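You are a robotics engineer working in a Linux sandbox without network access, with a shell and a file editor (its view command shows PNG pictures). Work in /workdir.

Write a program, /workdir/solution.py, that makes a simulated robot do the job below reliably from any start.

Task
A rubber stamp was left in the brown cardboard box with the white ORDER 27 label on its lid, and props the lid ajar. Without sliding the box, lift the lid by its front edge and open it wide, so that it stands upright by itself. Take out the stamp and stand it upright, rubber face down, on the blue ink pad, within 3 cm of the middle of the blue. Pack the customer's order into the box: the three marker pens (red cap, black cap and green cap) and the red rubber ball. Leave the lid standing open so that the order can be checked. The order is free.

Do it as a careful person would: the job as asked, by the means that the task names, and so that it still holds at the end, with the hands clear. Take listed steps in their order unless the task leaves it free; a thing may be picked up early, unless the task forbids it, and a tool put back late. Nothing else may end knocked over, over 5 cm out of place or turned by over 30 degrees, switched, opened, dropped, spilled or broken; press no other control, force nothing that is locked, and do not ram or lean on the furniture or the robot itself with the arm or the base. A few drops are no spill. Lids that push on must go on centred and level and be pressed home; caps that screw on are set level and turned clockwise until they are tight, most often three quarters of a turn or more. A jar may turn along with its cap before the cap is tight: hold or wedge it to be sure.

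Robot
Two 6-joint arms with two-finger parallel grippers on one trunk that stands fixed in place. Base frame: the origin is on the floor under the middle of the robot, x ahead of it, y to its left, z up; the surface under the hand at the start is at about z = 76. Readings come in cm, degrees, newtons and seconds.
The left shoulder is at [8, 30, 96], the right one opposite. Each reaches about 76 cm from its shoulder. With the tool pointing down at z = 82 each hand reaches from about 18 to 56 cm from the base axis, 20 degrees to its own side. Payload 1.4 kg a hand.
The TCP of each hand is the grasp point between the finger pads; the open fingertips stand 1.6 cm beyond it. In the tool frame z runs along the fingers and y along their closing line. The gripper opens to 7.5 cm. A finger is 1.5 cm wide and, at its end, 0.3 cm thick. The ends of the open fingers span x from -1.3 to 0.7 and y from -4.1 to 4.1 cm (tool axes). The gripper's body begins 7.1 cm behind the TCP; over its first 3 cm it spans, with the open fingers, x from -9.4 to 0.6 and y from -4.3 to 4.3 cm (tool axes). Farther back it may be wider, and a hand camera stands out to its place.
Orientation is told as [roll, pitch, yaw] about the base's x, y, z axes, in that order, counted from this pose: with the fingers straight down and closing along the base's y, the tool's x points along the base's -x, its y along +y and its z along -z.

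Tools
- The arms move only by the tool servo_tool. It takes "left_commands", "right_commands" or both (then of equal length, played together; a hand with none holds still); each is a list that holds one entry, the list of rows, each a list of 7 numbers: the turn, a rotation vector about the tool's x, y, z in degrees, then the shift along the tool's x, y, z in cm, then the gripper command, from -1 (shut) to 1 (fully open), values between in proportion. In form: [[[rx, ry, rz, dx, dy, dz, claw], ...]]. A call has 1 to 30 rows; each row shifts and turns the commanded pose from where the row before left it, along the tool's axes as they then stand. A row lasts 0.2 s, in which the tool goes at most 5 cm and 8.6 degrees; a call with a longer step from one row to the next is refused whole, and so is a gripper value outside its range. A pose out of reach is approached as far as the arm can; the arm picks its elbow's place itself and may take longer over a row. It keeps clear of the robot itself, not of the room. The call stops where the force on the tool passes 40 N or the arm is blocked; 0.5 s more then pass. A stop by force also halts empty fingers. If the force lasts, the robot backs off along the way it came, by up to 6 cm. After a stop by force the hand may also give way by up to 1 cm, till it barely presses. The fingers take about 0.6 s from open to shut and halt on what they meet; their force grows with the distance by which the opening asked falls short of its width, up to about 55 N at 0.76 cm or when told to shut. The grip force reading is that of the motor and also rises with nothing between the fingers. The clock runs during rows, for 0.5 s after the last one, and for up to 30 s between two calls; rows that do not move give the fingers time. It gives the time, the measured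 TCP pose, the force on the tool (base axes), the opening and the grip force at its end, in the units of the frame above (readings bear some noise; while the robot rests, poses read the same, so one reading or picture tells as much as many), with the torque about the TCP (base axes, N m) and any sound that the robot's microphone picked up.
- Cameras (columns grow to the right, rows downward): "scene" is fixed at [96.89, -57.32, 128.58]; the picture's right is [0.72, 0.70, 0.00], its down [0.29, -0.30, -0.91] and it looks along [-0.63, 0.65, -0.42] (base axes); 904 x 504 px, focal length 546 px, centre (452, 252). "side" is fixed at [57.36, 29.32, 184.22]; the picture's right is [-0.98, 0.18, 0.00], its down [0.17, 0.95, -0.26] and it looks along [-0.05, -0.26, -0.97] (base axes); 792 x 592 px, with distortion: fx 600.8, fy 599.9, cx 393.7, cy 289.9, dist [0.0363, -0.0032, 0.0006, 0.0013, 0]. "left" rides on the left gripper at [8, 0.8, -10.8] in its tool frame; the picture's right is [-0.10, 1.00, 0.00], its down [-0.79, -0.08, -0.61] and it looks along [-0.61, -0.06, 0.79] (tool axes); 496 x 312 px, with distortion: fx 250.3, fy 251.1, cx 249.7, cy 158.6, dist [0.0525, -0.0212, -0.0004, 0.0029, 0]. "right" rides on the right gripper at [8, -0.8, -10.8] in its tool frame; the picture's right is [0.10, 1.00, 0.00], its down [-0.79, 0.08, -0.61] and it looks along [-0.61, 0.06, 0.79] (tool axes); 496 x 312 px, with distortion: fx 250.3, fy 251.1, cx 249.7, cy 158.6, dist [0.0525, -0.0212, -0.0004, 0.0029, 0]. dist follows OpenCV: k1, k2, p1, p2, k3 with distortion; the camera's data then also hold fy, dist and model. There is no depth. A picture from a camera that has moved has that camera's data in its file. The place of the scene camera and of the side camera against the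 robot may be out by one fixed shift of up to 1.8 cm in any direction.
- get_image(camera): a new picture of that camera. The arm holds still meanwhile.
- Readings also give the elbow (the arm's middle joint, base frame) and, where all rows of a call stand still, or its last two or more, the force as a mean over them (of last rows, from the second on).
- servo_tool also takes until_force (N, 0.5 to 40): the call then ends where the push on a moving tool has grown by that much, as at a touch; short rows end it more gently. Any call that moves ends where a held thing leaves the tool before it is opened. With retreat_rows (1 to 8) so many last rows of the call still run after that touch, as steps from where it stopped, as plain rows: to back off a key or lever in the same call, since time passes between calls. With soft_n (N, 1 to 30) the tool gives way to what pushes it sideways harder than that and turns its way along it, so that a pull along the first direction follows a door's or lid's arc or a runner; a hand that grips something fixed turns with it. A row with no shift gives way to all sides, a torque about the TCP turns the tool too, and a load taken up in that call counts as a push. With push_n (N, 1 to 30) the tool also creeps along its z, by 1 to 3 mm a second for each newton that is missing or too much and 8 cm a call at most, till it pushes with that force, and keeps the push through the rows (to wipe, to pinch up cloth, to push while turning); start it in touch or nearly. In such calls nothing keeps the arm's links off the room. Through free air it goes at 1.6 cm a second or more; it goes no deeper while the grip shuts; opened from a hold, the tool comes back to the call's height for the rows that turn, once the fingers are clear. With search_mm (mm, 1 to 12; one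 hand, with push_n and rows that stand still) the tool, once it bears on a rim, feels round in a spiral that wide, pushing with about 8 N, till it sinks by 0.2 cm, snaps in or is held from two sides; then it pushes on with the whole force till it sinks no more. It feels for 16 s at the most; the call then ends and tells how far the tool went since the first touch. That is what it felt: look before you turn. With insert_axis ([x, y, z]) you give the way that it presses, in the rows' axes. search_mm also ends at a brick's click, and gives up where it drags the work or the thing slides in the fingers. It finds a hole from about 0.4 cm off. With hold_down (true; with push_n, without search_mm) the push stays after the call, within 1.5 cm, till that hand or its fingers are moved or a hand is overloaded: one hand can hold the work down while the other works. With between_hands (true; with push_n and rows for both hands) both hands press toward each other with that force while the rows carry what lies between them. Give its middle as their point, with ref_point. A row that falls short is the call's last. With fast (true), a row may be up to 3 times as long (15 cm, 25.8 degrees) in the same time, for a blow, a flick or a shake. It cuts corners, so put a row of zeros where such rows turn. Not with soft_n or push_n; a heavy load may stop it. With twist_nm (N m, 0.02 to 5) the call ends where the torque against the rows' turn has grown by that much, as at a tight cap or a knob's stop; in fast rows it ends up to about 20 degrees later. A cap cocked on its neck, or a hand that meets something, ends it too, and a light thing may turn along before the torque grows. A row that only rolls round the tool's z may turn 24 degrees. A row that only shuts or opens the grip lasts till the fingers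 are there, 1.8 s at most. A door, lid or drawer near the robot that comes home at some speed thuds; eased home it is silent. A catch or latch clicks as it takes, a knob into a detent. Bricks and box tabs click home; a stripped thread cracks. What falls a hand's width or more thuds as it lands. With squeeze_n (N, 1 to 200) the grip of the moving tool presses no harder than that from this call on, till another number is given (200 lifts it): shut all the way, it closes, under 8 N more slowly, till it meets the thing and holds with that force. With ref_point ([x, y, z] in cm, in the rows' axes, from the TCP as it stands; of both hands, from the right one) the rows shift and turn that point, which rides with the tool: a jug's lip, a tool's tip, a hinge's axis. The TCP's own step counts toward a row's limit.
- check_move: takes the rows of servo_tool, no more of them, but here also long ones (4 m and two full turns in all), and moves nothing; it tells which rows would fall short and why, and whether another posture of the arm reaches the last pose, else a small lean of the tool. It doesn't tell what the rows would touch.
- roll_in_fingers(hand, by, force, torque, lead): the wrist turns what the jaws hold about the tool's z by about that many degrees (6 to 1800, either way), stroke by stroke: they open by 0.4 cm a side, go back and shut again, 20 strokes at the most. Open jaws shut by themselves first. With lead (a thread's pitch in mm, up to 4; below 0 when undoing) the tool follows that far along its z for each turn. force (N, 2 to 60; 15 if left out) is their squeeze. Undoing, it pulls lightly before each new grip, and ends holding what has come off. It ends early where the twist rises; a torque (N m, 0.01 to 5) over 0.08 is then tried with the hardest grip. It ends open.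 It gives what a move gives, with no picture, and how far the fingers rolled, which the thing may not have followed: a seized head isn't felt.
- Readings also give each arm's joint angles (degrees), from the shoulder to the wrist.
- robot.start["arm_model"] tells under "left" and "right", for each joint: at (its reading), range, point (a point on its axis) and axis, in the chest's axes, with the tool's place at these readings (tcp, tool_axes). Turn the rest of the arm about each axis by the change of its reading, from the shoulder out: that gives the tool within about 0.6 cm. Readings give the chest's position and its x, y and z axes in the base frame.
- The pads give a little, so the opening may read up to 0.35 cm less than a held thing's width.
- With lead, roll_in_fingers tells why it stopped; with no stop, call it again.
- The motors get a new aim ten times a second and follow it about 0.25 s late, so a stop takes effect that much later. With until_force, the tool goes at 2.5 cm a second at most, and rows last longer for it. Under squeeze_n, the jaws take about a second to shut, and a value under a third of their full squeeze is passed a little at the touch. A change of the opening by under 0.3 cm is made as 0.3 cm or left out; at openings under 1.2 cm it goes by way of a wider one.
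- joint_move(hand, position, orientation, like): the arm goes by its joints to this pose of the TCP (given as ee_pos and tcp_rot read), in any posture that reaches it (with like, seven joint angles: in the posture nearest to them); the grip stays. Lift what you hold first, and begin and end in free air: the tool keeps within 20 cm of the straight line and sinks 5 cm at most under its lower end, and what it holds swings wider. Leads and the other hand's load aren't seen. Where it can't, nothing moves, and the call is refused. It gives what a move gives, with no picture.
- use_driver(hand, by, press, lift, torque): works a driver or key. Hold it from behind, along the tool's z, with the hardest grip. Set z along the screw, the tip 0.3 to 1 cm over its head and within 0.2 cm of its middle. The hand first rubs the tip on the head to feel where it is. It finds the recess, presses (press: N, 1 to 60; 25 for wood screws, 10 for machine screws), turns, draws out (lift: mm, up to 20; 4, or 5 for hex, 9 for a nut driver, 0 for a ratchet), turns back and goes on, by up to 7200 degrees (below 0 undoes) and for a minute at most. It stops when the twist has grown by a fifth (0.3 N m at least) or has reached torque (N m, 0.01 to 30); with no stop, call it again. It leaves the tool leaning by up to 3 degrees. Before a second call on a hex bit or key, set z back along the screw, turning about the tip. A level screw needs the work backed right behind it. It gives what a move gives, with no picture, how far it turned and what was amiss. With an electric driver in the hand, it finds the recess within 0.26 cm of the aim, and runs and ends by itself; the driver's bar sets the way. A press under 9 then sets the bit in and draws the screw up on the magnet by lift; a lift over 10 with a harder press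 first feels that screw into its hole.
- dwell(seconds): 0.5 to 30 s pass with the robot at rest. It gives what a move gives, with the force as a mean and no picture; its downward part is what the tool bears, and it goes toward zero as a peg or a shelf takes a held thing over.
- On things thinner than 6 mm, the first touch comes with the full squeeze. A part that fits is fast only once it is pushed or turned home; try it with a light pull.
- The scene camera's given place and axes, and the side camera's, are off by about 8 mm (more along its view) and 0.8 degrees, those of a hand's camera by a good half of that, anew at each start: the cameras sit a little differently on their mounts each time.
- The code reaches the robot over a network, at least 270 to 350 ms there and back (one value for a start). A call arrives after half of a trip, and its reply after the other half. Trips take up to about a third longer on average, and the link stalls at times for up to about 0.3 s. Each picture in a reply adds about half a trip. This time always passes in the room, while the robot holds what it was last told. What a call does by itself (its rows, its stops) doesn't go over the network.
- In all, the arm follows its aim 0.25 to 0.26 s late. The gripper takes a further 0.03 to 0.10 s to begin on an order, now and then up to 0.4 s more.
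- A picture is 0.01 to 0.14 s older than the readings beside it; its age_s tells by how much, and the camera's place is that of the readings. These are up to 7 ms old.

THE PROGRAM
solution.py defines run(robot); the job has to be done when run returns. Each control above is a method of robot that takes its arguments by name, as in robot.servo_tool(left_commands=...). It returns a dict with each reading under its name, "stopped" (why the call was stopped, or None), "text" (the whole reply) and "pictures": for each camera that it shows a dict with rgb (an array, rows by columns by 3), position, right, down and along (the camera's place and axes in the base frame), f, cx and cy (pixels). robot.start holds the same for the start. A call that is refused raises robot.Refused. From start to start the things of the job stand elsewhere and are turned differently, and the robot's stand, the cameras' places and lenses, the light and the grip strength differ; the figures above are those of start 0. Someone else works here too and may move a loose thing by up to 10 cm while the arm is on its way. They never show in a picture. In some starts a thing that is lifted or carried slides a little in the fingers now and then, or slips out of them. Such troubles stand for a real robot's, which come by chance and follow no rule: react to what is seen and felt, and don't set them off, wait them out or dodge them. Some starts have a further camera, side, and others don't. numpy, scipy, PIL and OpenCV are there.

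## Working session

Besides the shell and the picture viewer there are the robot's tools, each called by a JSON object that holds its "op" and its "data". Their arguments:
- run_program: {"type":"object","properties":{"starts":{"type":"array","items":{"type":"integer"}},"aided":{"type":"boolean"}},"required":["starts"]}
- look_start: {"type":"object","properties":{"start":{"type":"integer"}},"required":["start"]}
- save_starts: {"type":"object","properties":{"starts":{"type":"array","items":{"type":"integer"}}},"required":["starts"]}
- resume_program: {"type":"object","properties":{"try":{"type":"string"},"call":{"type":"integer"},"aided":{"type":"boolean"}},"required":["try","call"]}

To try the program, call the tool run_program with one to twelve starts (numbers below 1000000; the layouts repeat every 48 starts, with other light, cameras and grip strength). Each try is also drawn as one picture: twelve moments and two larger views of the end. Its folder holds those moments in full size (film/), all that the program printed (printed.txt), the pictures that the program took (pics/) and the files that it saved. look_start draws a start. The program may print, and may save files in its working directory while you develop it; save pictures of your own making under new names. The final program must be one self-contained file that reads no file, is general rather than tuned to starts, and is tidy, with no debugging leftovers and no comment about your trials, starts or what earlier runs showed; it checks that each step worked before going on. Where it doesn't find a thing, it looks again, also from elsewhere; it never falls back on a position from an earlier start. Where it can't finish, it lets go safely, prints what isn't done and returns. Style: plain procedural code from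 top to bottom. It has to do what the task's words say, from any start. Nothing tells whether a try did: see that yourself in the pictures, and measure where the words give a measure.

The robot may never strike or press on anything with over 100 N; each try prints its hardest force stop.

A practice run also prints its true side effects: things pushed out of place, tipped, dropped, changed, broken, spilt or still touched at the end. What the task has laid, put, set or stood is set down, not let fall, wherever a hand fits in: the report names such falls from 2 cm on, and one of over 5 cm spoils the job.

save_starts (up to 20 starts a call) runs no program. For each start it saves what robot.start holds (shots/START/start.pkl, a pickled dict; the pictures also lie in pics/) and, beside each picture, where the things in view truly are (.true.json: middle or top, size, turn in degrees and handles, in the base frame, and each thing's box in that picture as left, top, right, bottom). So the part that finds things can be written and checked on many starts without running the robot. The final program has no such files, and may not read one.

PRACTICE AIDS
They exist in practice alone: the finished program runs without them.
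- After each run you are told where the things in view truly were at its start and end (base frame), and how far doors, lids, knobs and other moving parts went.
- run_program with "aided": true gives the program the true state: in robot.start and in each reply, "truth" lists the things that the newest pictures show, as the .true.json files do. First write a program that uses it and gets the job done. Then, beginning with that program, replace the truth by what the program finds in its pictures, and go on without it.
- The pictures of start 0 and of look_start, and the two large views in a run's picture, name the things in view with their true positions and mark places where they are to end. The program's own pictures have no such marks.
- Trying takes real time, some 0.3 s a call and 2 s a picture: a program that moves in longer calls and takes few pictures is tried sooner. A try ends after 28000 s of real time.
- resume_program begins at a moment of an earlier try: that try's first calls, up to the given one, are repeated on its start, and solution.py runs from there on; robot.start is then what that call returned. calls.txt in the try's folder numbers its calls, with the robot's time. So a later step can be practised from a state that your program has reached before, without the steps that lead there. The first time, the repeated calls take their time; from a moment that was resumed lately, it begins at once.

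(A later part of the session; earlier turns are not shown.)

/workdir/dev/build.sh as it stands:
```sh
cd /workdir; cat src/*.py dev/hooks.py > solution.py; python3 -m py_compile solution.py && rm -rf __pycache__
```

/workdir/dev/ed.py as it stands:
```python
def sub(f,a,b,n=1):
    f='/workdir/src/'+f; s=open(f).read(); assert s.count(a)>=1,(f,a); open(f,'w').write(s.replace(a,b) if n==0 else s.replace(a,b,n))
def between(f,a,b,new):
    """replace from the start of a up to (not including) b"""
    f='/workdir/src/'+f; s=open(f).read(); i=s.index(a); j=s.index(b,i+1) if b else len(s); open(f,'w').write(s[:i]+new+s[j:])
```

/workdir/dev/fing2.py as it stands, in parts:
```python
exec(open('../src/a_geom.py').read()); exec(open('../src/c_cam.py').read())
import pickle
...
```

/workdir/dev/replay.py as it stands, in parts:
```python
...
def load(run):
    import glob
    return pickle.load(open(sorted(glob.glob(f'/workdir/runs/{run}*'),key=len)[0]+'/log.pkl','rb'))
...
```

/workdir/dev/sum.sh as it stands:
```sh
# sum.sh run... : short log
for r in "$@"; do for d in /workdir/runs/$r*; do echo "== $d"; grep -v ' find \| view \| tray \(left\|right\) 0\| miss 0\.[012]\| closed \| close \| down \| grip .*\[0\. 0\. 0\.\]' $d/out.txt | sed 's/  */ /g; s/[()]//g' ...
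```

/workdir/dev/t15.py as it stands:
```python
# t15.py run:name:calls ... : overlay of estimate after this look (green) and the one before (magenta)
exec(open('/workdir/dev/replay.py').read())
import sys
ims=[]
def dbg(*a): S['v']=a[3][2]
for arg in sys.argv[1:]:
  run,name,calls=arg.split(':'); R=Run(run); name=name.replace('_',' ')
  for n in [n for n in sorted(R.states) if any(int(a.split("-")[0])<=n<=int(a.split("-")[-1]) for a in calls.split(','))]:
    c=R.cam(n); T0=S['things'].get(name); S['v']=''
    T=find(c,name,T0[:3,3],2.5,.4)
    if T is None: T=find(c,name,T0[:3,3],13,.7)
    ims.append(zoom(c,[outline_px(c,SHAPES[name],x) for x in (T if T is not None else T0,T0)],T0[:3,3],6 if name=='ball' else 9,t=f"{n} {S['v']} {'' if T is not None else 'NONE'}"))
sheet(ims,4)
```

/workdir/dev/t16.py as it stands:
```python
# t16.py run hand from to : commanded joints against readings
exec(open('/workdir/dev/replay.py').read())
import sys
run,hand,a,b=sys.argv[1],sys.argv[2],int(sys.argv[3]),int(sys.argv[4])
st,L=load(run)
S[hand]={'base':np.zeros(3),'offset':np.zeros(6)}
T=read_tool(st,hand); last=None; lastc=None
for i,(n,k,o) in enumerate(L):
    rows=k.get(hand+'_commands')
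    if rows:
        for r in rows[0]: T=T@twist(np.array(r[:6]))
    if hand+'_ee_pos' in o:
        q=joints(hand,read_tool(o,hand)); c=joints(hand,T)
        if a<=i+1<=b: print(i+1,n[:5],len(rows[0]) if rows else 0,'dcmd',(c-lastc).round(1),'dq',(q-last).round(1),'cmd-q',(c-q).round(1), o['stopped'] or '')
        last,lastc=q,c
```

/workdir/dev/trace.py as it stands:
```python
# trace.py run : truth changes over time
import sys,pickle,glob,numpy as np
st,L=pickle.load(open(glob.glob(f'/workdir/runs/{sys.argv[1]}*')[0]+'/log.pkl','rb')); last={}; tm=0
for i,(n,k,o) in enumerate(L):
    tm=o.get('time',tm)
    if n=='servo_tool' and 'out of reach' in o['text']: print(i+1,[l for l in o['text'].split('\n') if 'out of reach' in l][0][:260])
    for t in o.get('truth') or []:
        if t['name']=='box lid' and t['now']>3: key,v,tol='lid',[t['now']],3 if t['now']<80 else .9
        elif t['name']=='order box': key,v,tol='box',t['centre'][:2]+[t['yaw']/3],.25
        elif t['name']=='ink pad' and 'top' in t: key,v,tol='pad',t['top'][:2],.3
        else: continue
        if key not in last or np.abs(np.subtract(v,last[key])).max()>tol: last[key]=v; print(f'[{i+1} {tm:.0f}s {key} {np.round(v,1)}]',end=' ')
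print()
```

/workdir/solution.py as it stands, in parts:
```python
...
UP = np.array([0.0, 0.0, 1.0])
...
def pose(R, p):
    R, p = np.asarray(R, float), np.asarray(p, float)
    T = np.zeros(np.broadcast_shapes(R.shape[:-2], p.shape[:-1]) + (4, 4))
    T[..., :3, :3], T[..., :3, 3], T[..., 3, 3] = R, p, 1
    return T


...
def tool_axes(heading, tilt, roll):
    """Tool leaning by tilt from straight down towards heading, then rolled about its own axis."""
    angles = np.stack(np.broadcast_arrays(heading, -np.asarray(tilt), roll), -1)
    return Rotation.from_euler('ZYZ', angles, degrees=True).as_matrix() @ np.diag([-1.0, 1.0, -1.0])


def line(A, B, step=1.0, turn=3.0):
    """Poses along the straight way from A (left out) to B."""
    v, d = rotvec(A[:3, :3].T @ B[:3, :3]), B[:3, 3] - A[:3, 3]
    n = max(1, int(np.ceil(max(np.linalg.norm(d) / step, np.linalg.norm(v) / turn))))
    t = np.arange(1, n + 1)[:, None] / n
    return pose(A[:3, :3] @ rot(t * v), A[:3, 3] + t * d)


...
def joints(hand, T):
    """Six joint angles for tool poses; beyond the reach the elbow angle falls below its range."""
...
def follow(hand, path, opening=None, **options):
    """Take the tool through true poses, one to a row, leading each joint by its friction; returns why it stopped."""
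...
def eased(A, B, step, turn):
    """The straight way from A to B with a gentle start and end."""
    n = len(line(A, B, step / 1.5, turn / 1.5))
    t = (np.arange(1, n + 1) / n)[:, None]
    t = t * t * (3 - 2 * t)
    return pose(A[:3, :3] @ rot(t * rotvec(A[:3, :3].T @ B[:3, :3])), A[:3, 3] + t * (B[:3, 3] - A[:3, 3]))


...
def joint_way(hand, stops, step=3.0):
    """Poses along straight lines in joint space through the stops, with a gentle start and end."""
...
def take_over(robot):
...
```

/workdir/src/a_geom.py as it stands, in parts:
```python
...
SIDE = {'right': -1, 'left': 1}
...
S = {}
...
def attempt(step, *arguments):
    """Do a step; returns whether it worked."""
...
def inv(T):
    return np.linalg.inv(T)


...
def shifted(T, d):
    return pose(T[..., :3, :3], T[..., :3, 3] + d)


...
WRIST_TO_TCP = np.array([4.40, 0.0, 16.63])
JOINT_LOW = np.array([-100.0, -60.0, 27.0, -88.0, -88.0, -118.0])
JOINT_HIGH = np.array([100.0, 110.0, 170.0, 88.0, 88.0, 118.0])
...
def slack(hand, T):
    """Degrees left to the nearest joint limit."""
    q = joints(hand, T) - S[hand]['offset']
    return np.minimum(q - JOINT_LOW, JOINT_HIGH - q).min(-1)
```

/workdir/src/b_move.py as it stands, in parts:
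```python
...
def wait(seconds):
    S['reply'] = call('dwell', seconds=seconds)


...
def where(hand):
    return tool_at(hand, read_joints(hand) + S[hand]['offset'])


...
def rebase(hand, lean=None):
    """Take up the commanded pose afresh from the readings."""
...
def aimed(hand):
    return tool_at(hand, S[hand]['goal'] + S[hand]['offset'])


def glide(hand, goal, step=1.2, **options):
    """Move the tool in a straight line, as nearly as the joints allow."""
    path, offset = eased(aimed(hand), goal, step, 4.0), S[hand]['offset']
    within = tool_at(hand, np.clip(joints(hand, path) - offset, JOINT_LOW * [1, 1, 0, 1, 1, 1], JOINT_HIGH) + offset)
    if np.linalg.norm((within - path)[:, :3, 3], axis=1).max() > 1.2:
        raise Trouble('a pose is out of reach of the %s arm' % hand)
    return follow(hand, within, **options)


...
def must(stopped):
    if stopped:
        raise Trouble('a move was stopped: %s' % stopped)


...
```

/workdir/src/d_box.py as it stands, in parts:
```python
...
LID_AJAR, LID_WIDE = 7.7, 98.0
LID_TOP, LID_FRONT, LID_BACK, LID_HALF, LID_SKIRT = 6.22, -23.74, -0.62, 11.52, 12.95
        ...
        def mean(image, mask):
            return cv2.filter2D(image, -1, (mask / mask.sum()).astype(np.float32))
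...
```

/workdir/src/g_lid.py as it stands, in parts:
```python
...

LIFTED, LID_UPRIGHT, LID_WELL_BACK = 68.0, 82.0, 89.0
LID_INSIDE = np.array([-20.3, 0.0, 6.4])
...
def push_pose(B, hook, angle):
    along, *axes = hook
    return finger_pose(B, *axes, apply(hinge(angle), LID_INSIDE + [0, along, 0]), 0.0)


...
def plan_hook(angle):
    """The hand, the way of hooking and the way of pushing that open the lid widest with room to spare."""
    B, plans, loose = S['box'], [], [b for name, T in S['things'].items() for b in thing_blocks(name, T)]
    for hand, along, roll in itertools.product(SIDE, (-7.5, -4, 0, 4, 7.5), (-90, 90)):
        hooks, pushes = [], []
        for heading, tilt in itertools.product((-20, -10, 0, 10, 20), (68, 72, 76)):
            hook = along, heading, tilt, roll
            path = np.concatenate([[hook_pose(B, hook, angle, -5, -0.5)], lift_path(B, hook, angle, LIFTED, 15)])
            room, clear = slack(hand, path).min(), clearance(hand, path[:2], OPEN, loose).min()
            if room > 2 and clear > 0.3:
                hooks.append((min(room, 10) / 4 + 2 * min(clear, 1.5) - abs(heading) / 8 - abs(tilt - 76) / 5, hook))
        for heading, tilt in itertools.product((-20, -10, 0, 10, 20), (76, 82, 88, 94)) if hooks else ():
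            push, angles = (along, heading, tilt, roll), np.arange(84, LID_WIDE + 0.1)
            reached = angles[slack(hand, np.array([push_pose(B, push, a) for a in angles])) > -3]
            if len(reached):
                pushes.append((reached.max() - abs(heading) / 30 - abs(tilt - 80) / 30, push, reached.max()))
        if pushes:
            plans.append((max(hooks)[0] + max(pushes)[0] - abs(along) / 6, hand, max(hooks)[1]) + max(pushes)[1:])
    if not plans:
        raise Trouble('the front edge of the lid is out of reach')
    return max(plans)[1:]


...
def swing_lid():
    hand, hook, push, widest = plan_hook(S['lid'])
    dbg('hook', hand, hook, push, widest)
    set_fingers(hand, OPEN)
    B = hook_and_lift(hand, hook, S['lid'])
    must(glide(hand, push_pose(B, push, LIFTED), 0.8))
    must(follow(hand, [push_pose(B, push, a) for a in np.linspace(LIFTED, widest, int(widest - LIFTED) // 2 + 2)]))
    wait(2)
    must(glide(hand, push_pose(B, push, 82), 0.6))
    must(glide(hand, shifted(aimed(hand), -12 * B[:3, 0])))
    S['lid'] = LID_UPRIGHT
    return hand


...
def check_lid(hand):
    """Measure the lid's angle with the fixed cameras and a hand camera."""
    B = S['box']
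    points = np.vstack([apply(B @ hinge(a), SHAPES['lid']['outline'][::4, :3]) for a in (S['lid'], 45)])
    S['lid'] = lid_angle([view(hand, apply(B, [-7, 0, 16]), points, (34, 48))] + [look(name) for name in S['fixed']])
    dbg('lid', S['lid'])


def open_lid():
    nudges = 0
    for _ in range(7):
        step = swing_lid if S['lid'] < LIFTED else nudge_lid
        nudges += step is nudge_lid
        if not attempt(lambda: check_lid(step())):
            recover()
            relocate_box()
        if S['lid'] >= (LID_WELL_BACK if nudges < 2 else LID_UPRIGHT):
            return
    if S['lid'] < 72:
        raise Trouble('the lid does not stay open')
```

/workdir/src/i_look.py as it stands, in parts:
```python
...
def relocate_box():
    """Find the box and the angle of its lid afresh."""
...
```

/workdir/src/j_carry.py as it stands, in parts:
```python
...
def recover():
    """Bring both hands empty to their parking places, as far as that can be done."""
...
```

View /workdir/runs/016_start74/film.png

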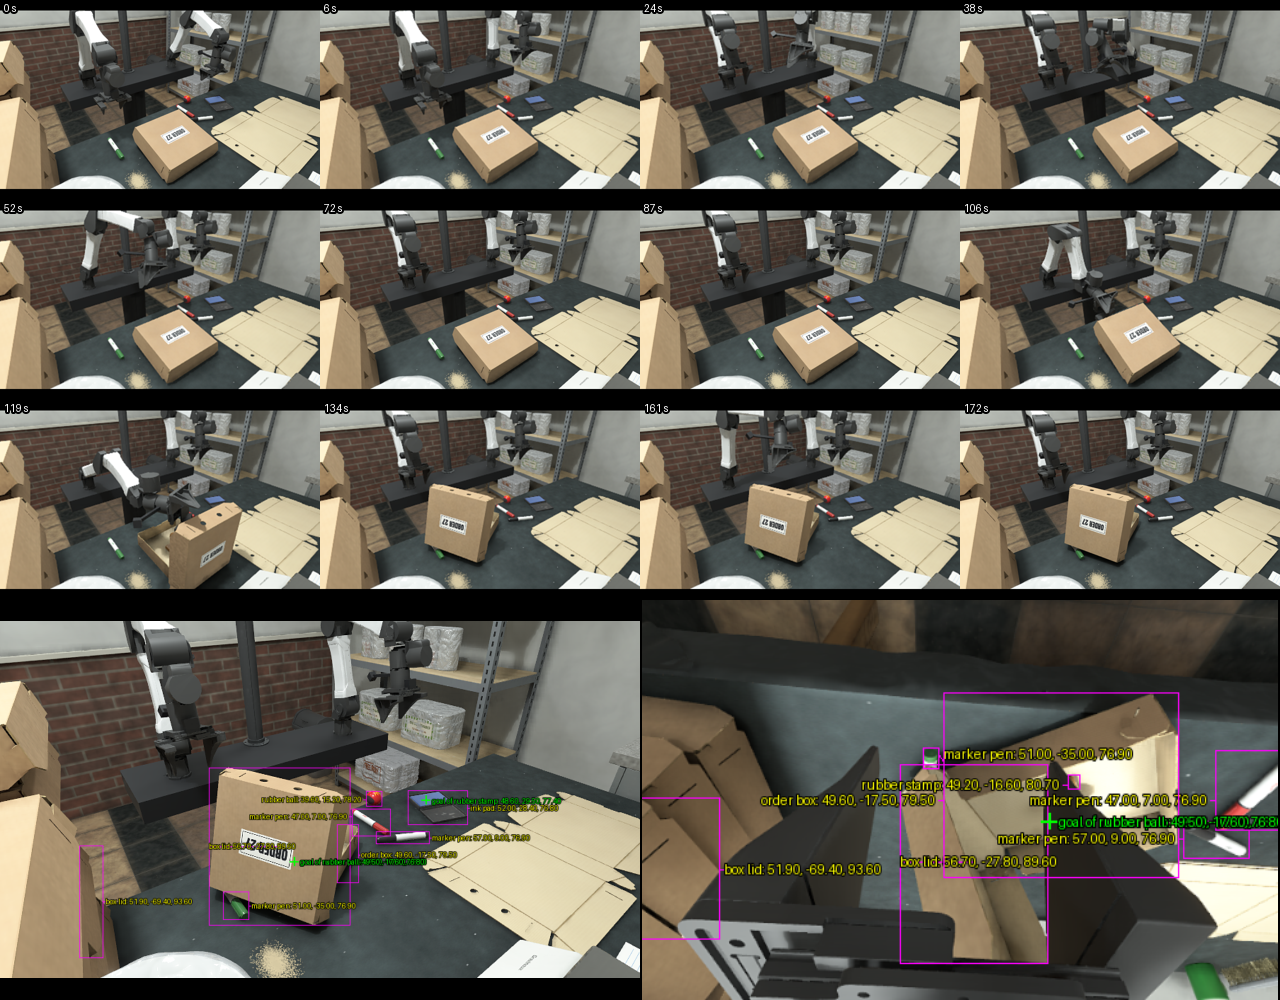

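```bash
cd /workdir; python3 - <<'E'
import pickle,glob,numpy as np
for d in sorted(glob.glob('runs/016_*')):
    st,L=pickle.load(open(d+'/log.pkl','rb'))
    out=open(d+'/out.txt').read().split('\n')
    print(d[5:],[l.split('] ',1)[1].replace('(','').replace(')','') for l in out if ' hook ' in l or 'nudge' in l or '] lid ' in l or 'risen' in l], [l[l.rindex('['):] for l in out if '] right [' in l])
    for i,(n,k,o) in enumerate(L):
        if n=='dwell' and k['seconds']==2:
            print('   ',[ (np.round(L[j][2]['right_ee_pos'],1).tolist()[::2],L[j][2]['right_joint angles'][3],L[j][2]['right_wrist_force'][0]) for j in (i-1,i,i+1)])
E
for s in 56 62 66 69 71 72 79 81; do python3 dev/trace.py 016_start$s | sed 's/.*lid \[6[0-9.]*\]\]//' | cut -c1-260; done
```

```text
016_start49 ['hook right 0 0 76 90 0 0 88 90 98.0', 'risen 21.0', 'lid 98.5', 'lid 98.0'] ['[ 71.97 -14.83  76.1 ] 0.0']
    [([79.4, 99.2], 32.7, -5.1), ([79.4, 99.2], 32.7, -3.4), ([73.9, 100.2], 68.7, 7.7)]
016_start56 ['hook right -7.5 0 76 90 -7.5 20 94 90 91.0', 'risen 19.0', 'lid 81.5', 'nudge right [-7 0 88] 9.67', 'lid 96.5', 'lid 96.0'] ['[76.68 -4.94 76.1 ] 0.03']
    [([81.5, 99.3], 29.2, -10.0), ([81.5, 99.3], 29.2, -6.4), ([78.4, 99.4], 55.7, 7.8)]
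    [([78.6, 99.6], 38.0, -12.0), ([78.6, 99.6], 37.9, -8.5), ([64.6, 98.8], 100.5, 5.3)]
016_start62 ['hook right -7.5 0 72 90 -7.5 10 94 90 96.0', 'risen 19.0', 'lid 93.5', 'lid 93.5'] ['[ 76.52 -14.84  76.09] 0.24']
    [([83.0, 99.6], 28.8, -9.9), ([83.0, 99.7], 28.7, -6.7), ([78.1, 100.4], 66.1, 9.8)]
016_start66 ['hook right -7.5 0 76 90 -7.5 20 94 90 95.0', 'risen 18.5', 'lid 93.0', 'lid 92.5'] ['[ 76.54 -10.56  76.1 ] -0.1']
    [([83.0, 98.9], 27.3, -10.2), ([83.0, 98.9], 27.3, -7.2), ([78.5, 99.4], 63.3, 11.3)]
016_start69 ['hook right -4 0 76 90 -4 20 94 90 97.0', 'risen 18.5', 'lid 91.5', 'lid 90.5'] ['[74.99 -9.8  76.12] 0.01']
    [([81.3, 100.8], 37.0, -18.8), ([81.3, 100.7], 36.7, -12.7), ([76.2, 102.1], 69.3, 7.8)]
016_start71 ['hook right -7.5 0 76 90 -7.5 20 94 90 98.0', 'risen 18.0', 'lid 96.5', 'lid 96.0'] ['[75.42 -9.8  76.11] 0.07']
    [([82.3, 101.0], 31.3, -16.2), ([82.3, 100.7], 31.3, -14.3), ([77.0, 101.3], 68.8, 7.9)]
016_start72 ['hook right -4 0 76 90 -4 20 94 90 95.0', 'risen 19.0', 'lid 92.0', 'lid 92.0'] ['[ 76.66 -14.82  76.11] 0.18']
    [([82.9, 99.1], 30.2, -15.6), ([82.9, 99.1], 30.1, -7.2), ([78.1, 99.9], 65.6, 8.0)]
016_start74 ['hook right -7.5 0 76 90 -7.5 20 94 90 90.0', 'risen 19.5'] ['[ 78.72 -14.93  76.1 ] 0.14']
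    [([83.4, 95.3], 27.2, -5.8), ([83.5, 94.8], 26.4, 14.3), ([80.0, 103.4], 56.1, -8.1)]
016_start79 ['hook right -7.5 0 76 90 -7.5 20 94 90 95.0', 'risen 19.0', 'lid 92.5', 'lid 92.0'] ['[76.26 -9.67 76.1 ] 0.35']
    [([82.6, 99.7], 31.0, -13.1), ([82.6, 99.7], 30.9, -9.1), ([78.1, 100.2], 64.8, 8.2)]
016_start81 ['hook right -7.5 0 72 -90 -7.5 0 94 -90 98.0', 'risen 19.0', 'lid 98.5', 'lid 98.0'] ['[74.58 -5.   76.12] -0.01']
    [([81.0, 101.5], 36.8, -19.2), ([81.0, 101.3], 36.5, -11.3), ([75.6, 102.8], 70.5, 6.7)]
 [49 118s lid [90.7]] [51 123s lid [81.5]] [52 127s lid [80.5]] [60 148s lid [96.6]] [62 157s lid [95.4]] 
 [50 122s lid [95.6]] [52 129s lid [93.]] 
 [49 116s lid [95.2]] [51 123s lid [91.8]] 
 [47 122s lid [94.6]] [49 128s lid [90.6]] 
 [49 124s lid [96.5]] [51 130s lid [95.1]] 
 [46 115s lid [95.]] [48 121s lid [91.4]] 
 [49 118s lid [95.2]] [51 124s lid [91.8]] 
 [47 118s lid [98.]] 
```

```bash
cd /workdir; for s in 62 66 79 49; do echo == $s; grep -B4 -A9 "STOPPED" runs/016_start$s/out.txt | sed 's/  */ /g; s/[()]//g' | cut -c1-125 | grep -v TROUBLE; done; grep -h " at " runs/016*/out.txt | sed 's/.*at //' | tr -d '()[]' | python3 -c "
import sys,numpy as np
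a=np.array([[float(x) for x in l.split()] for l in sys.stdin]); print(len(a),a.mean(0),a.std(0),np.abs(a).max(0))"
```

```text
== 62
[176 490s] at [-0.1 -0.32 -0.03]
[177 492s] closed 1.87 29.2
[179 495s] grip black pen 1.87 [-0.2 0.2 -3. ] [1.31 0.43 0.95 1. ] [1.26 0.39 0.88 1. ]
[179 495s] place black pen tray 2.22 [-178.28 -12.51 2.19 1.01] tilt 44.13
[180 495s] STOPPED stopped in row 6 right hand: the held thing left the tool; the commanded pose is now the measured one
[186 509s] find black pen side [ 63.4 -25.8 76.9] 1 [1.08 0.96 0.42 0.91]
[186 509s] find black pen side [55.3 8.5 76.9] -111 [1.67 1. 0.97 1. ]
[189 520s] find ball left [64.4 -8.2 78.4] -37 [1.89 0.58 1. 1. ]
[189 520s] find ball left [64.4 -8.2 78.4] -37 [1.89 0.58 1. 1. ]
[189 520s] find black pen left [55.1 8.6 76.9] -112 [1.71 1. 0.97 1. ]
[190 526s] plan black pen right tray 7.62 4.4 tilt 35.3
[193 535s] find black pen right [55.2 8.9 76.9] -111 [1.69 1. 0.95 1. ]
[195 539s] find black pen right [55.9 9. 76.9] -112 [1.74 1. 1. 1. ]
== 66
[187 496s] find green pen right [ 51.1 -30.2 76.9] -1 [1.7 1. 0.97 0.97]
[189 500s] find green pen right [ 51.2 -30.1 76.9] 0 [1.64 1. 0.92 0.98]
[190 503s] at [0.03 0.2 0. ]
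[191 506s] closed 1.58 26.9
[192 506s] STOPPED stopped in row 7 right hand: the held thing left the tool; the commanded pose is now the measured one
[198 517s] find green pen side [ 50.5 -30.2 76.9] -1 [1.7 1. 1. 1. ]
[202 525s] find red pen right [ 62.7 -11.6 77.1] -1 [1.74 1. 1. 1. ]
[202 525s] find black pen right [ 63. -15.7 77.1] -178 [1.74 1. 1. 1. ]
[202 525s] find green pen right [ 50.3 -30. 76.9] -2 [1.74 1. 1. 1. ]
[203 530s] plan green pen right tray 8.34 4.4 tilt 28.71
[205 533s] find green pen right [ 50.5 -30. 76.9] -2 [1.68 1. 0.95 0.98]
[207 537s] find green pen right [ 53.6 -28.9 76.9] -177 [1.41 1. 0.71 1. ]
[208 540s] plan green pen right tray 8.55 4.4 tilt 35.06
== 79
[182 488s] find black pen right [57. 14.5 76.9] -115 [1.7 1. 0.96 1. ]
[184 492s] find black pen right [56.7 14.7 76.9] -115 [1.65 1. 0.98 0.8 ]
[185 496s] at [0.27 0.22 0.09]
[186 498s] closed 1.86 28.3
[187 498s] STOPPED stopped in row 9 right hand: the held thing left the tool; the commanded pose is now the measured one
[194 517s] find black pen side [76.2 2.1 76.9] -175 [1.16 0.75 0.74 0.58]
[194 517s] find black pen side [57.1 13.1 76.9] -112 [1.7 1. 1. 1. ]
[197 527s] find ball left [64.3 -3.2 78.4] 14 [1.87 0.62 1. 1. ]
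[197 527s] find ball left [64.3 -3.2 78.4] 14 [1.87 0.62 1. 1. ]
[197 527s] find black pen left [56.9 13. 76.9] -115 [1.72 1. 0.98 1. ]
[198 533s] plan black pen left bench 17.09 4.4 tilt 7.74
[200 544s] find ball left [64.3 -3.2 78.4] 11 [2.02 0.21 1. 1. ]
[200 544s] find ball left [64.3 -3.2 78.4] 11 [2.02 0.21 1. 1. ]
== 49
[66 168s] find stamp right [ 59. -14.8 82.4] -90 [1.71 0.62 0.97 0.59]
[68 173s] find stamp right [ 60.5 -15.1 82.4] -89 [1.7 0.47 0.92 0.45]
[69 178s] at [ 0.08 0.3 -0. ]
[70 180s] closed 2.98 34.9
[71 180s] STOPPED stopped in row 12 right hand: the held thing left the tool; the commanded pose is now the measured one
[77 196s] find pad left [49.5 25. 77.4] 162 [1.74 1. 1. 1. ]
[77 196s] find ball left [38.6 25.3 78.2] -17 [1.74 1. 1. 1. ]
[77 196s] find black pen left [52.1 9.8 76.9] -117 [1.74 0.79 1. 0.78]
[79 201s] find stamp side [ 59.9 -13.9 82.4] -90 [1.7 1. 1. 1. ]
[83 210s] find black pen right [52.8 9. 76.9] -116 [1.74 1. 1. 1. ]
[83 210s] find stamp right [ 59.9 -14. 82.4] -87 [1.74 1. 1. 0.99]
[84 217s] plan stamp left pad 7.2 6.0 tilt 65.34
[86 224s] find stamp left [ 59.6 -14.1 82.4] -86 [1.73 1. 0.99 1. ]
54 [0.0212963  0.03074074 0.02907407] [0.15129131 0.12878135 0.1149117 ] [0.42 0.32 0.24]
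```

```bash
cd /workdir; sed -n '/^\[207 /,/^\[222 /p' runs/016_start66/out.txt | sed 's/  */ /g; s/[()]//g' | cut -c1-125 | head -14; python3 dev/t15.py 016_start66:green_pen:205-215 016_start49:stamp:66-68,86-90
```

```text
[207 537s] find green pen right [ 53.6 -28.9 76.9] -177 [1.41 1. 0.71 1. ]
[208 540s] plan green pen right tray 8.55 4.4 tilt 35.06
[211 546s] find red pen right [ 62.7 -11.7 77.1] -1 [1.74 1. 1. 1. ]
[211 546s] find black pen right [ 63. -15.7 77.1] -179 [1.74 1. 1. 1. ]
[211 546s] find green pen right [ 51. -29. 76.9] -1 [0.52 1. 0.25 0.04]
[211 546s] find green pen right [ 56.2 -28.8 76.9] 1 [1.7 1. 1. 1. ]
[211 546s] plan green pen right tray 8.54 4.4 tilt 37.7
[213 552s] find green pen right [ 57. -29.1 76.9] 1 [1.67 1. 0.93 1. ]
[215 555s] find green pen right [ 57.1 -29.1 76.9] 1 [1.53 1. 0.83 1. ]
[216 559s] at [-0.06 -0.01 -0.08]
[217 561s] closed 1.54 26.9
[219 564s] grip green pen 1.54 [-0.2 -0.2 0. ] [1.07 0.32 0.4 1. ] [0.91 0.36 0.3 0.8 ]
[219 564s] place green pen tray 5.22 [ -1.65 -14.53 2.46 1. ] tilt 38.13
[221 570s] grip green pen 1.54 [0. 0. 0.] [1.09 0.36 0.86 0.8 ] [1.09 0.36 0.86 0.8 ]
```

View /workdir/dev/m.png

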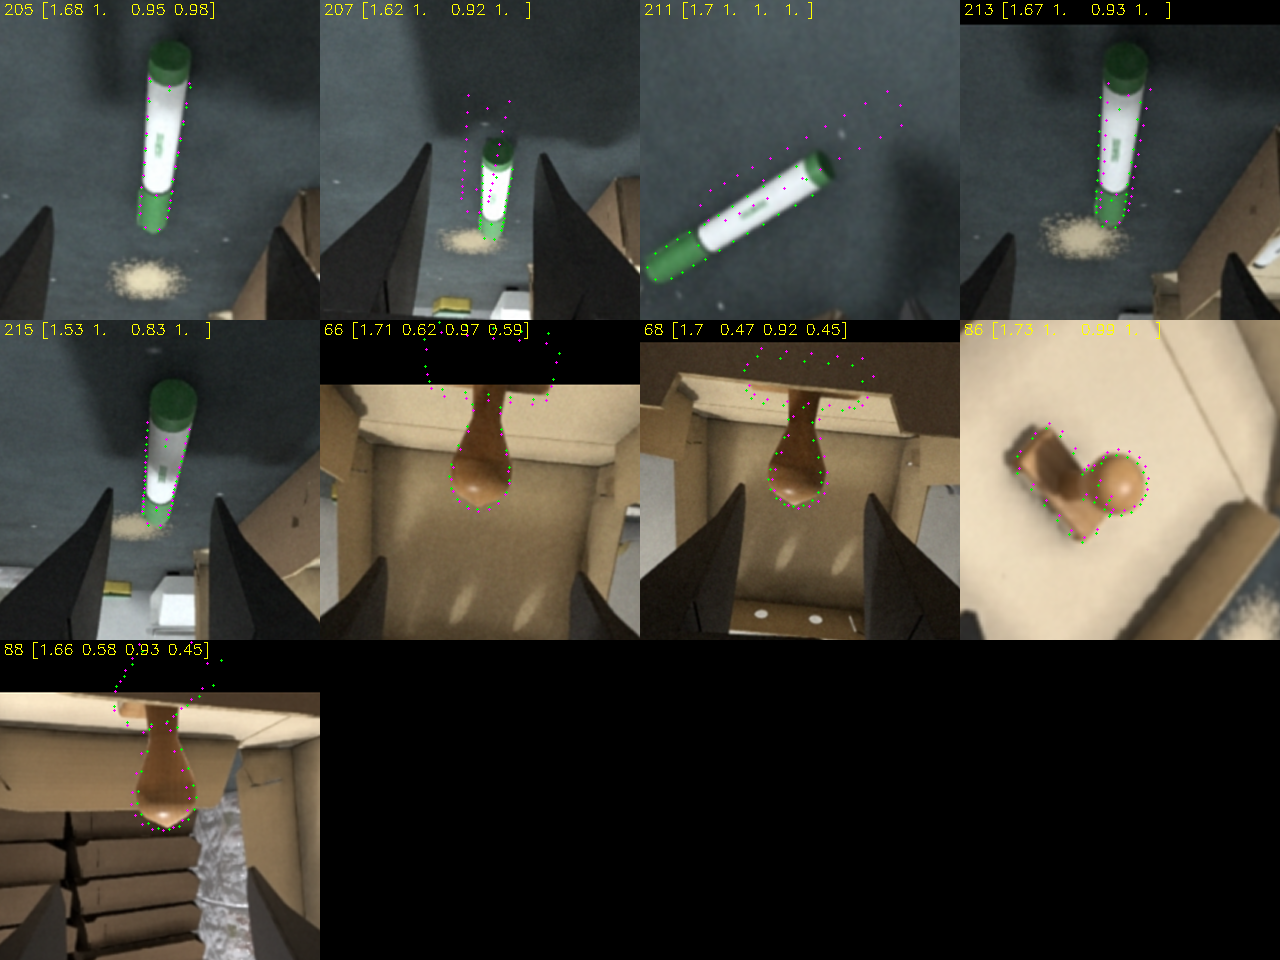

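```bash
cd /workdir; python3 - <<'E'
import pickle,glob,numpy as np
for d in sorted(glob.glob('runs/016_*')):
    st,L=pickle.load(open(d+'/log.pkl','rb'))
    e=sorted((o[h+'_joint angles'][3],i+1,h[0]) for i,(n,k,o) in enumerate(L) if 'left_ee_pos' in o and i>64 for h in ('left','right'))
    print(d[5:],e[:1],e[8:9])
print(st['arm_model']['right'])
E
python3 - <<'E'
exec(open('/workdir/dev/ed.py').read())
sub('a_geom.py',"[-100.0, -60.0, 27.0,","[-100.0, -60.0, 30.0,")
sub('b_move.py',"JOINT_LOW * [1, 1, 0, 1, 1, 1], JOINT_HIGH","JOINT_LOW, JOINT_HIGH")
sub('g_lid.py',"np.arange(84, LID_WIDE + 0.1)","np.arange(76, LID_WIDE + 0.1)")
sub('g_lid.py',"for a in angles])) > -3]","for a in angles])) > 2]")
sub('g_lid.py',"LIFTED, LID_UPRIGHT, LID_WELL_BACK = 68.0, 82.0, 89.0","LID_RAISED, LIFTED, LID_UPRIGHT, LID_WELL_BACK = 55.0, 68.0, 82.0, 89.0")
sub('g_lid.py',"""    must(glide(hand, push_pose(B, push, 82), 0.6))
    must(glide(hand, shifted(aimed(hand), -12 * B[:3, 0])))
    S['lid'] = LID_UPRIGHT
""","""    S['lid'] = widest - 12
    must(glide(hand, push_pose(B, push, max(widest - 16, LIFTED)), 0.5))
    must(glide(hand, shifted(aimed(hand), -13 * B[:3, 0])))
""")
between('g_lid.py','def open_lid','    if S[\'lid\'] < 72','''def leave_lid(hand):
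    """Draw a hand that is within the lid's swing straight back out of it."""
    wait(1)
    x, y, z = (inv(S['box']) @ where(hand))[:3, 3]
    if abs(y) < LID_SKIRT + 3 and np.hypot(x, z) < 29:
        rebase(hand)
        glide(hand, shifted(where(hand), -min(x + np.sqrt(29 ** 2 - z ** 2), 20) * S['box'][:3, 0]), 0.8)


def open_lid():
    nudges = 0
    for _ in range(7):
        step = swing_lid if S['lid'] < LID_RAISED else nudge_lid
        nudges += step is nudge_lid
        if not attempt(lambda: check_lid(step())):
            for hand in SIDE:
                attempt(leave_lid, hand)
            recover()
            relocate_box()
        if S['lid'] >= (LID_WELL_BACK if nudges < 2 else LID_UPRIGHT):
            return
''')
sub('g_lid.py',"    if S['lid'] < 72:","    if S['lid'] < 75:")
E
sh dev/build.sh; cat dev/t_plan.py | head -40
```

```text
016_start49 [(34.1, 180, 'r')] [(46.6, 130, 'r')]
016_start56 [(32.1, 134, 'r')] [(43.6, 85, 'l')]
016_start62 [(32.0, 125, 'r')] [(39.8, 211, 'r')]
016_start66 [(39.5, 170, 'r')] [(44.4, 230, 'r')]
016_start69 [(28.5, 187, 'r')] [(38.9, 142, 'r')]
016_start71 [(32.8, 206, 'r')] [(38.4, 213, 'r')]
016_start72 [(36.0, 191, 'r')] [(43.5, 114, 'r')]
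016_start74 [(76.9, 66, 'r')] []
016_start79 [(32.2, 187, 'r')] [(36.4, 185, 'r')]
016_start81 [(35.4, 139, 'r')] [(43.7, 72, 'l')]
{'at': [0.22, 26.53, 0.0, 93.15, 59.55, 90.36, -0.34], 'range': [[-148.0, 173.0], [-88.0, 118.0], [0.0, 0.0], [2.0, 175.0], [-88.0, 88.0], [2.0, 178.0], [-118.0, 118.0]], 'point': [[6.0, -30.0, -4.09], [8.0, -29.99, 0.0], [8.0, -29.99, 0.0], [19.79, -29.94, 23.62], [44.05, -29.85, 16.7], [48.1, -29.84, 9.36], [44.2, -29.88, 5.77]], 'axis': [[0.0, 0.0, 1.0], [-0.0038, 1.0, 0.0], [0.0, 0.0, 0.0], [-0.0038, 1.0, 0.0], [-0.0038, 1.0, 0.0], [-0.9999, -0.0038, -0.0135], [0.0136, -0.0063, -0.9999]], 'slides': [False, False, False, False, False, False, False], 'tcp': [39.97, -30.0, -7.38], 'tool_axes': [[-0.9999, -0.0097, -0.0135], [-0.0096, 0.9999, -0.0064], [0.0136, -0.0063, -0.9999]]}
exec(open('/workdir/dev/replay.py').read())
import sys
def setup(s):
    st=start(s); take_over(Fake(st)); B=S['box']=box_truth(truth(s)); tr=S['things']
    for t in truth(s):
        if t['name']=='marker pen':
            y=apply(inv(B),t['centre'])[1]; tr[('green' if y<0 else 'red' if y<23 else 'black')+' pen']=level(*t['centre'][:2],t['yaw'],76.9)
        if t['name']=='rubber ball': tr['ball']=level(*t['centre'][:2],0,78.25)
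        if t['name']=='ink pad' and 'top' in t: tr['pad']=level(*t['top'][:2],t['yaw'],77.45)
    S['bench']=[T[:3,3] for T in tr.values()]
    S['reply']=dict(st)
    for h in SIDE: S['reply'][h+'_ee_pos']=home(h)[:3,3]; S['reply'][h+'_tcp_rot']=[0,-10,0]
    return B
def tilt(T): return round(np.degrees(np.arccos(-T[2,2])))
if __name__=='__main__':
  for s in [int(a) for a in sys.argv[1:]]:
    B=setup(s); t0=time.time(); o=f'{s} {B[:2,3].round()} '
    o+=str(plan_hook(7.7)[1:]).replace('np.float64','')+'\n   '
    S['lid']=86; S['things']['stamp']=B@level(-12.6,0,-90,6.3)
    for name in ('stamp','ball')+PENS:
        for k in range(3):
            try: p=plan_move(name)
            except Trouble as e: o+=f'FAIL {name}; '; S['things'].pop(name); break
            S['things'][name]=p['target']; Q=inv(B)@p['target']
            o+=f"{name[:3]} {p['hand'][0]} {p['goal'][:1]} c{p['cost']:.1f} t{tilt(p['grasp'])} ({Q[0,3]:.0f},{Q[1,3]:.0f},{yaw_of(Q):.0f}); "
            if p['goal']!='bench': break
    print(o,'%.0fs'%(time.time()-t0),flush=True)
```

```bash
cd /workdir; python3 dev/t16.py 016_start74 right 44 54 2>&1 | sed 's/  */ /g' | cut -c1-170; python3 dev/t16.py 016_start66 right 48 52 2>&1 | sed 's/  */ /g' | cut -c1-170; python3 - <<'E'
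import pickle,numpy as np
st,L=pickle.load(open('runs/016_start74/log.pkl','rb'))
for i in (48,49,50): print(L[i][2]['text'][:420].replace('\n',' | ')); print()
print(np.round(L[48][1]['right_commands'][0],2)[-4:])
E
```

```text
44 servo 8 dcmd [-1.6 2.1 -6.5 3.9 -2.1 -0.9] dq [-1. 1.8 -5.6 3.2 -1.3 -0.2] cmd-q [-0.3 0.8 -0.6 0.4 -0.3 -0.5] 
45 servo 15 dcmd [ -1. -12.8 -1.6 12.9 -1. -0.3] dq [ -1. -11.5 -1.6 13.3 -1.2 -0.6] cmd-q [-0.3 -0.6 -0.6 -0. -0.1 -0.2] 
47 servo 25 dcmd [ -5.9 5.4 -50.1 45.7 -5.7 -1.6] dq [ -6. 4.1 -49.8 45.4 -5.6 -1.4] cmd-q [-0.2 0.7 -0.9 0.2 -0.2 -0.3] 
48 servo 11 dcmd [ -7.7 11.9 0.4 -31.8 -27.1 -2. ] dq [ -7.6 11.7 0.1 -30.4 -26.7 -2.8] cmd-q [-0.3 0.9 -0.6 -1.1 -0.6 0.5] 
49 servo 13 dcmd [ -0.8 27.1 -52.2 25.8 -0.8 0.1] dq [ -0.8 28.7 -52.3 26. -1.1 0.5] cmd-q [-0.3 -0.8 -0.4 -1.3 -0.3 0.1] 
50 dwell 0 dcmd [0. 0. 0. 0. 0. 0.] dq [ 0. 1.3 -1.2 -0.5 0. 0. ] cmd-q [-0.4 -2.1 0.8 -0.8 -0.4 0.1] 
51 servo 8 dcmd [ 0.6 -15.4 27.6 -13.5 0.7 -0.1] dq [ 0.2 -19.8 29.7 -19.5 -0.1 -0.1] cmd-q [ 0. 2.3 -1.3 5.2 0.4 0.1] 
52 dwell 0 dcmd [0. 0. 0. 0. 0. 0.] dq [-0. 0.7 0.9 4. 0.1 -0.1] cmd-q [ 0.1 1.7 -2.2 1.2 0.3 0.2] 
53 dwell 0 dcmd [0. 0. 0. 0. 0. 0.] dq [-0. 0. -0.5 0.1 -0. 0. ] cmd-q [ 0.1 1.7 -1.6 1.1 0.3 0.2] 
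54 servo 30 dcmd [ -9.8 -71. 56. 99.8 13.4 84. ] dq [ -9.5 -69.4 54.2 100.9 13.5 84. ] cmd-q [-0.3 0.1 0.2 0. 0.2 0.2] 
48 servo 11 dcmd [ -8.1 10.8 3. -33.5 -27.4 -4.2] dq [ -8. 11. 2.5 -32.2 -27.2 -4.6] cmd-q [-0.3 0.8 -0.3 -1.1 -0.4 -0.1] 
49 servo 15 dcmd [ -1.8 31.6 -59.7 28.9 -1.8 0.3] dq [ -1.9 30.8 -58. 26.6 -1.9 0. ] cmd-q [-0.2 1.5 -2. 1.2 -0.4 0.1] 
50 dwell 0 dcmd [0. 0. 0. 0. 0. 0.] dq [ 0. 0.1 -0.2 -0. 0.1 0. ] cmd-q [-0.2 1.4 -1.8 1.2 -0.5 0.1] 
51 servo 13 dcmd [ 1.2 -21.5 38.4 -18.2 1.4 -0.1] dq [ 0.6 -18.8 35.9 -16. 0.3 0.3] cmd-q [ 0.4 -1.2 0.7 -0.9 0.6 -0.3] 
52 servo 15 dcmd [ 2.8 -22.6 44.5 -21.9 2.8 -0.4] dq [ 2.8 -22.5 44.4 -22.3 2.7 -0.4] cmd-q [ 0.3 -1.3 0.9 -0.6 0.6 -0.3] 
time: 119.2 | left_ee_pos: [27.85, 32.12, 97.49] | left_tcp_rot: [0.1, -15.3, 0.8] | left_wrist_force: [2.3, 0.1, -0.1] | left_torque: [0.04, 0.0, 0.0] | left_width: 7.5 | left_finger_force: 0.1 | left_joint angles: [-5.5, -16.2, 0.0, 118.9, 62.0, 88.9, -4.5] | left_elbow: [0.72, 29.5, 121.39] | right_ee_pos: [83.43, -22.52, 95.26] | right_tcp_rot: [-86.3, -1.3, 109.7] | right_wrist_force: [-5.8, -0.3, 1.3] | right_torque: [0.0, -0.01, -0.0

time: 122.0 | left_ee_pos: [27.84, 32.13, 97.44] | left_tcp_rot: [0.1, -15.3, 0.8] | left_wrist_force: [1.1, 0.1, 0.2] | left_mean force: [1.48, -0.18, 0.39] | left_torque: [0.0, -0.03, 0.0] | left_width: 7.5 | left_finger_force: 0.1 | left_joint angles: [-5.5, -16.2, 0.0, 118.9, 62.0, 88.9, -4.5] | left_elbow: [0.72, 29.5, 121.39] | right_ee_pos: [83.51, -22.5, 94.8] | right_tcp_rot: [-86.7, -1.2, 109.7] | right_wrist_force: [14.3, 1.9, -4

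time: 124.4 | left_ee_pos: [27.84, 32.13, 97.44] | left_tcp_rot: [0.1, -15.3, 0.8] | left_wrist_force: [1.9, -0.1, 0.2] | left_torque: [0.03, 0.0, 0.0] | left_width: 7.5 | left_finger_force: 0.1 | left_joint angles: [-5.5, -16.2, 0.0, 118.9, 62.0, 88.9, -4.5] | left_elbow: [0.72, 29.5, 121.39] | right_ee_pos: [80.0, -22.56, 103.37] | right_tcp_rot: [-96.0, 1.2, 110.0] | right_wrist_force: [-8.1, -1.2, 2.2] | right_torque: [0.07, -0.14, 0.05

[[0.   0.   0.01 0.23 0.12 0.62 1.  ]
 [0.   0.   0.01 0.23 0.14 0.62 1.  ]
 [0.   0.   0.01 0.22 0.16 0.61 1.  ]
 [0.   0.   0.01 0.22 0.18 0.6  1.  ]]
```

```bash
cd /workdir; cat src/*.py > solution.py; cat >> solution.py <<'E'

def dbg(*a): pass
def run(robot):
    take_over(robot); hand='right'
    np.set_printoptions(suppress=True, precision=1)
    def at(e):
        R=tool_axes(20,88,90); lo,hi=60,95
        for _ in range(20):
            x=(lo+hi)/2
            if joints(hand,pose(R,[x,-22.5,98]))[2]>e: lo=x
            else: hi=x
        return pose(R,[x,-22.5,98])
    follow(hand,joint_way(hand,[aimed(hand),shifted(aimed(hand),10*UP),at(85)]))
    for e in (45,36,31,27):
        follow(hand,line(aimed(hand),at(e),0.7)); z=[S['reply']['right_ee_pos'][2]]
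        for _ in range(4): wait(0.5); z.append(S['reply']['right_ee_pos'][2])
        follow(hand,eased(aimed(hand),at(70),0.6,4)); z.append(S['reply']['right_ee_pos'][2]); wait(0.5); z.append(S['reply']['right_ee_pos'][2])
        print(e,np.array(z))
E
```

```text
(no output)
```

{"op": "run_program", "data": {"starts": [74], "aided": true}}

```text
start 74: the program ran to its end; ended at 60 s after 30 calls; force stops 0; side effects: none; picture: runs/017_start74/film.png
truly, at the start (base frame, cm): box lid middle [65.3, -15.0, 82.3], turned to 7.7 degrees (shut 0.0, open 98.0); ink pad top [48.6, 29.5, 77.4], turned -108.0 degrees; marker pen middle [47.0, 7.0, 76.9], turned 0.0 degrees; marker pen middle [57.0, 9.0, 76.9], turned -115.0 degrees; marker pen middle [51.0, -35.0, 76.9], turned 0.0 degrees; rubber ball middle [39.6, 15.2, 78.2], turned 8.0 degrees; ink pad middle [52.0, 28.4, 76.8], turned -108.0 degrees; order box middle [64.9, -15.0, 78.9], turned 0.0 degrees; lid right back tab middle [68.1, 35.7, 76.1], turned to 0.0 degrees (shut 88.0, open 0.0); lid right back tab middle [68.4, 35.2, 76.3], turned to 0.0 degrees (shut 88.0, open 0.0); lid right flap middle [67.8, 20.9, 76.1], turned to 0.0 degrees (shut 73.0, open 0.0); lid right flap middle [68.3, 20.4, 76.3], turned to 0.0 degrees (shut 73.0, open 0.0); lid right corner tab middle [67.7, 7.3, 76.1], turned to 0.0 degrees (shut 85.0, open 0.0); tray right flap middle [69.0, 51.0, 76.3], turned to -0.0 degrees (shut 90.0, open 0.0); tray right flap middle [68.8, 51.5, 76.1], turned to 0.0 degrees (shut 90.0, open 0.0); lid right corner tab middle [68.3, 6.8, 76.3], turned to 0.0 degrees (shut 85.0, open 0.0)
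truly, at the end (base frame, cm): box lid middle [65.3, -15.0, 82.3], turned to 7.7 degrees (shut 0.0, open 98.0); ink pad top [48.6, 29.5, 77.4], turned -108.0 degrees; marker pen middle [47.0, 7.0, 76.9], turned 0.0 degrees; marker pen middle [57.0, 9.0, 76.9], turned -115.0 degrees; marker pen middle [51.0, -35.0, 76.9], turned 0.0 degrees; rubber ball middle [39.6, 15.2, 78.2], turned 8.0 degrees; ink pad middle [52.0, 28.4, 76.8], turned -108.0 degrees; order box middle [64.9, -15.0, 78.9], turned 0.0 degrees; shop scale tare button middle [96.2, -21.0, 82.4], slid to -0.0 (shut 0.0, open 0.2); lid right back tab middle [68.1, 35.7, 76.1], turned to 0.0 degrees (shut 88.0, open 0.0); lid right back tab middle [68.4, 35.2, 76.3], turned to 0.0 degrees (shut 88.0, open 0.0); lid right flap middle [67.8, 20.9, 76.1], turned to 0.0 degrees (shut 73.0, open 0.0); lid right flap middle [68.3, 20.4, 76.3], turned to 0.0 degrees (shut 73.0, open 0.0); lid right corner tab middle [67.7, 7.3, 76.1], turned to 0.0 degrees (shut 85.0, open 0.0); tray right flap middle [69.0, 51.0, 76.3], turned to -0.0 degrees (shut 90.0, open 0.0); tray right flap middle [68.8, 51.5, 76.1], turned to 0.0 degrees (shut 90.0, open 0.0)
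truly, parts that move: box lid turns from 0 (shut) to 98 (open) degrees: 7.7 at the start, 7.7 to 7.7 on the way, 7.7 at the end; lid right back tab turns from 88 (shut) to 0 (open) degrees: 0 at the start, 0 to 0 on the way, 0 at the end; lid right back tab turns from 88 (shut) to 0 (open) degrees: 0 at the start, 0 to 0 on the way, 0 at the end; lid right flap turns from 73 (shut) to 0 (open) degrees: 0 at the start, 0 to 0 on the way, 0 at the end; lid right flap turns from 73 (shut) to 0 (open) degrees: 0 at the start, 0 to 0 on the way, 0 at the end; lid right corner tab turns from 85 (shut) to 0 (open) degrees: 0 at the start, 0 to 0 on the way, 0 at the end; tray right flap turns from 90 (shut) to 0 (open) degrees: -0 at the start, -0 to -0 on the way, -0 at the end; tray right flap turns from 90 (shut) to 0 (open) degrees: 0 at the start, 0 to 0 on the way, 0 at the end
45 [98.6 98.7 98.7 98.7 98.6 97.5 97.5]
36 [97.6 97.2 97.2 97.2 97.1 97.7 97.7]
31 [96.8 95.2 94.8 94.9 94.9 95.8 96.3]
27 [93.7 95.3 94.9 94.9 94.9 98.7 99.4]
```

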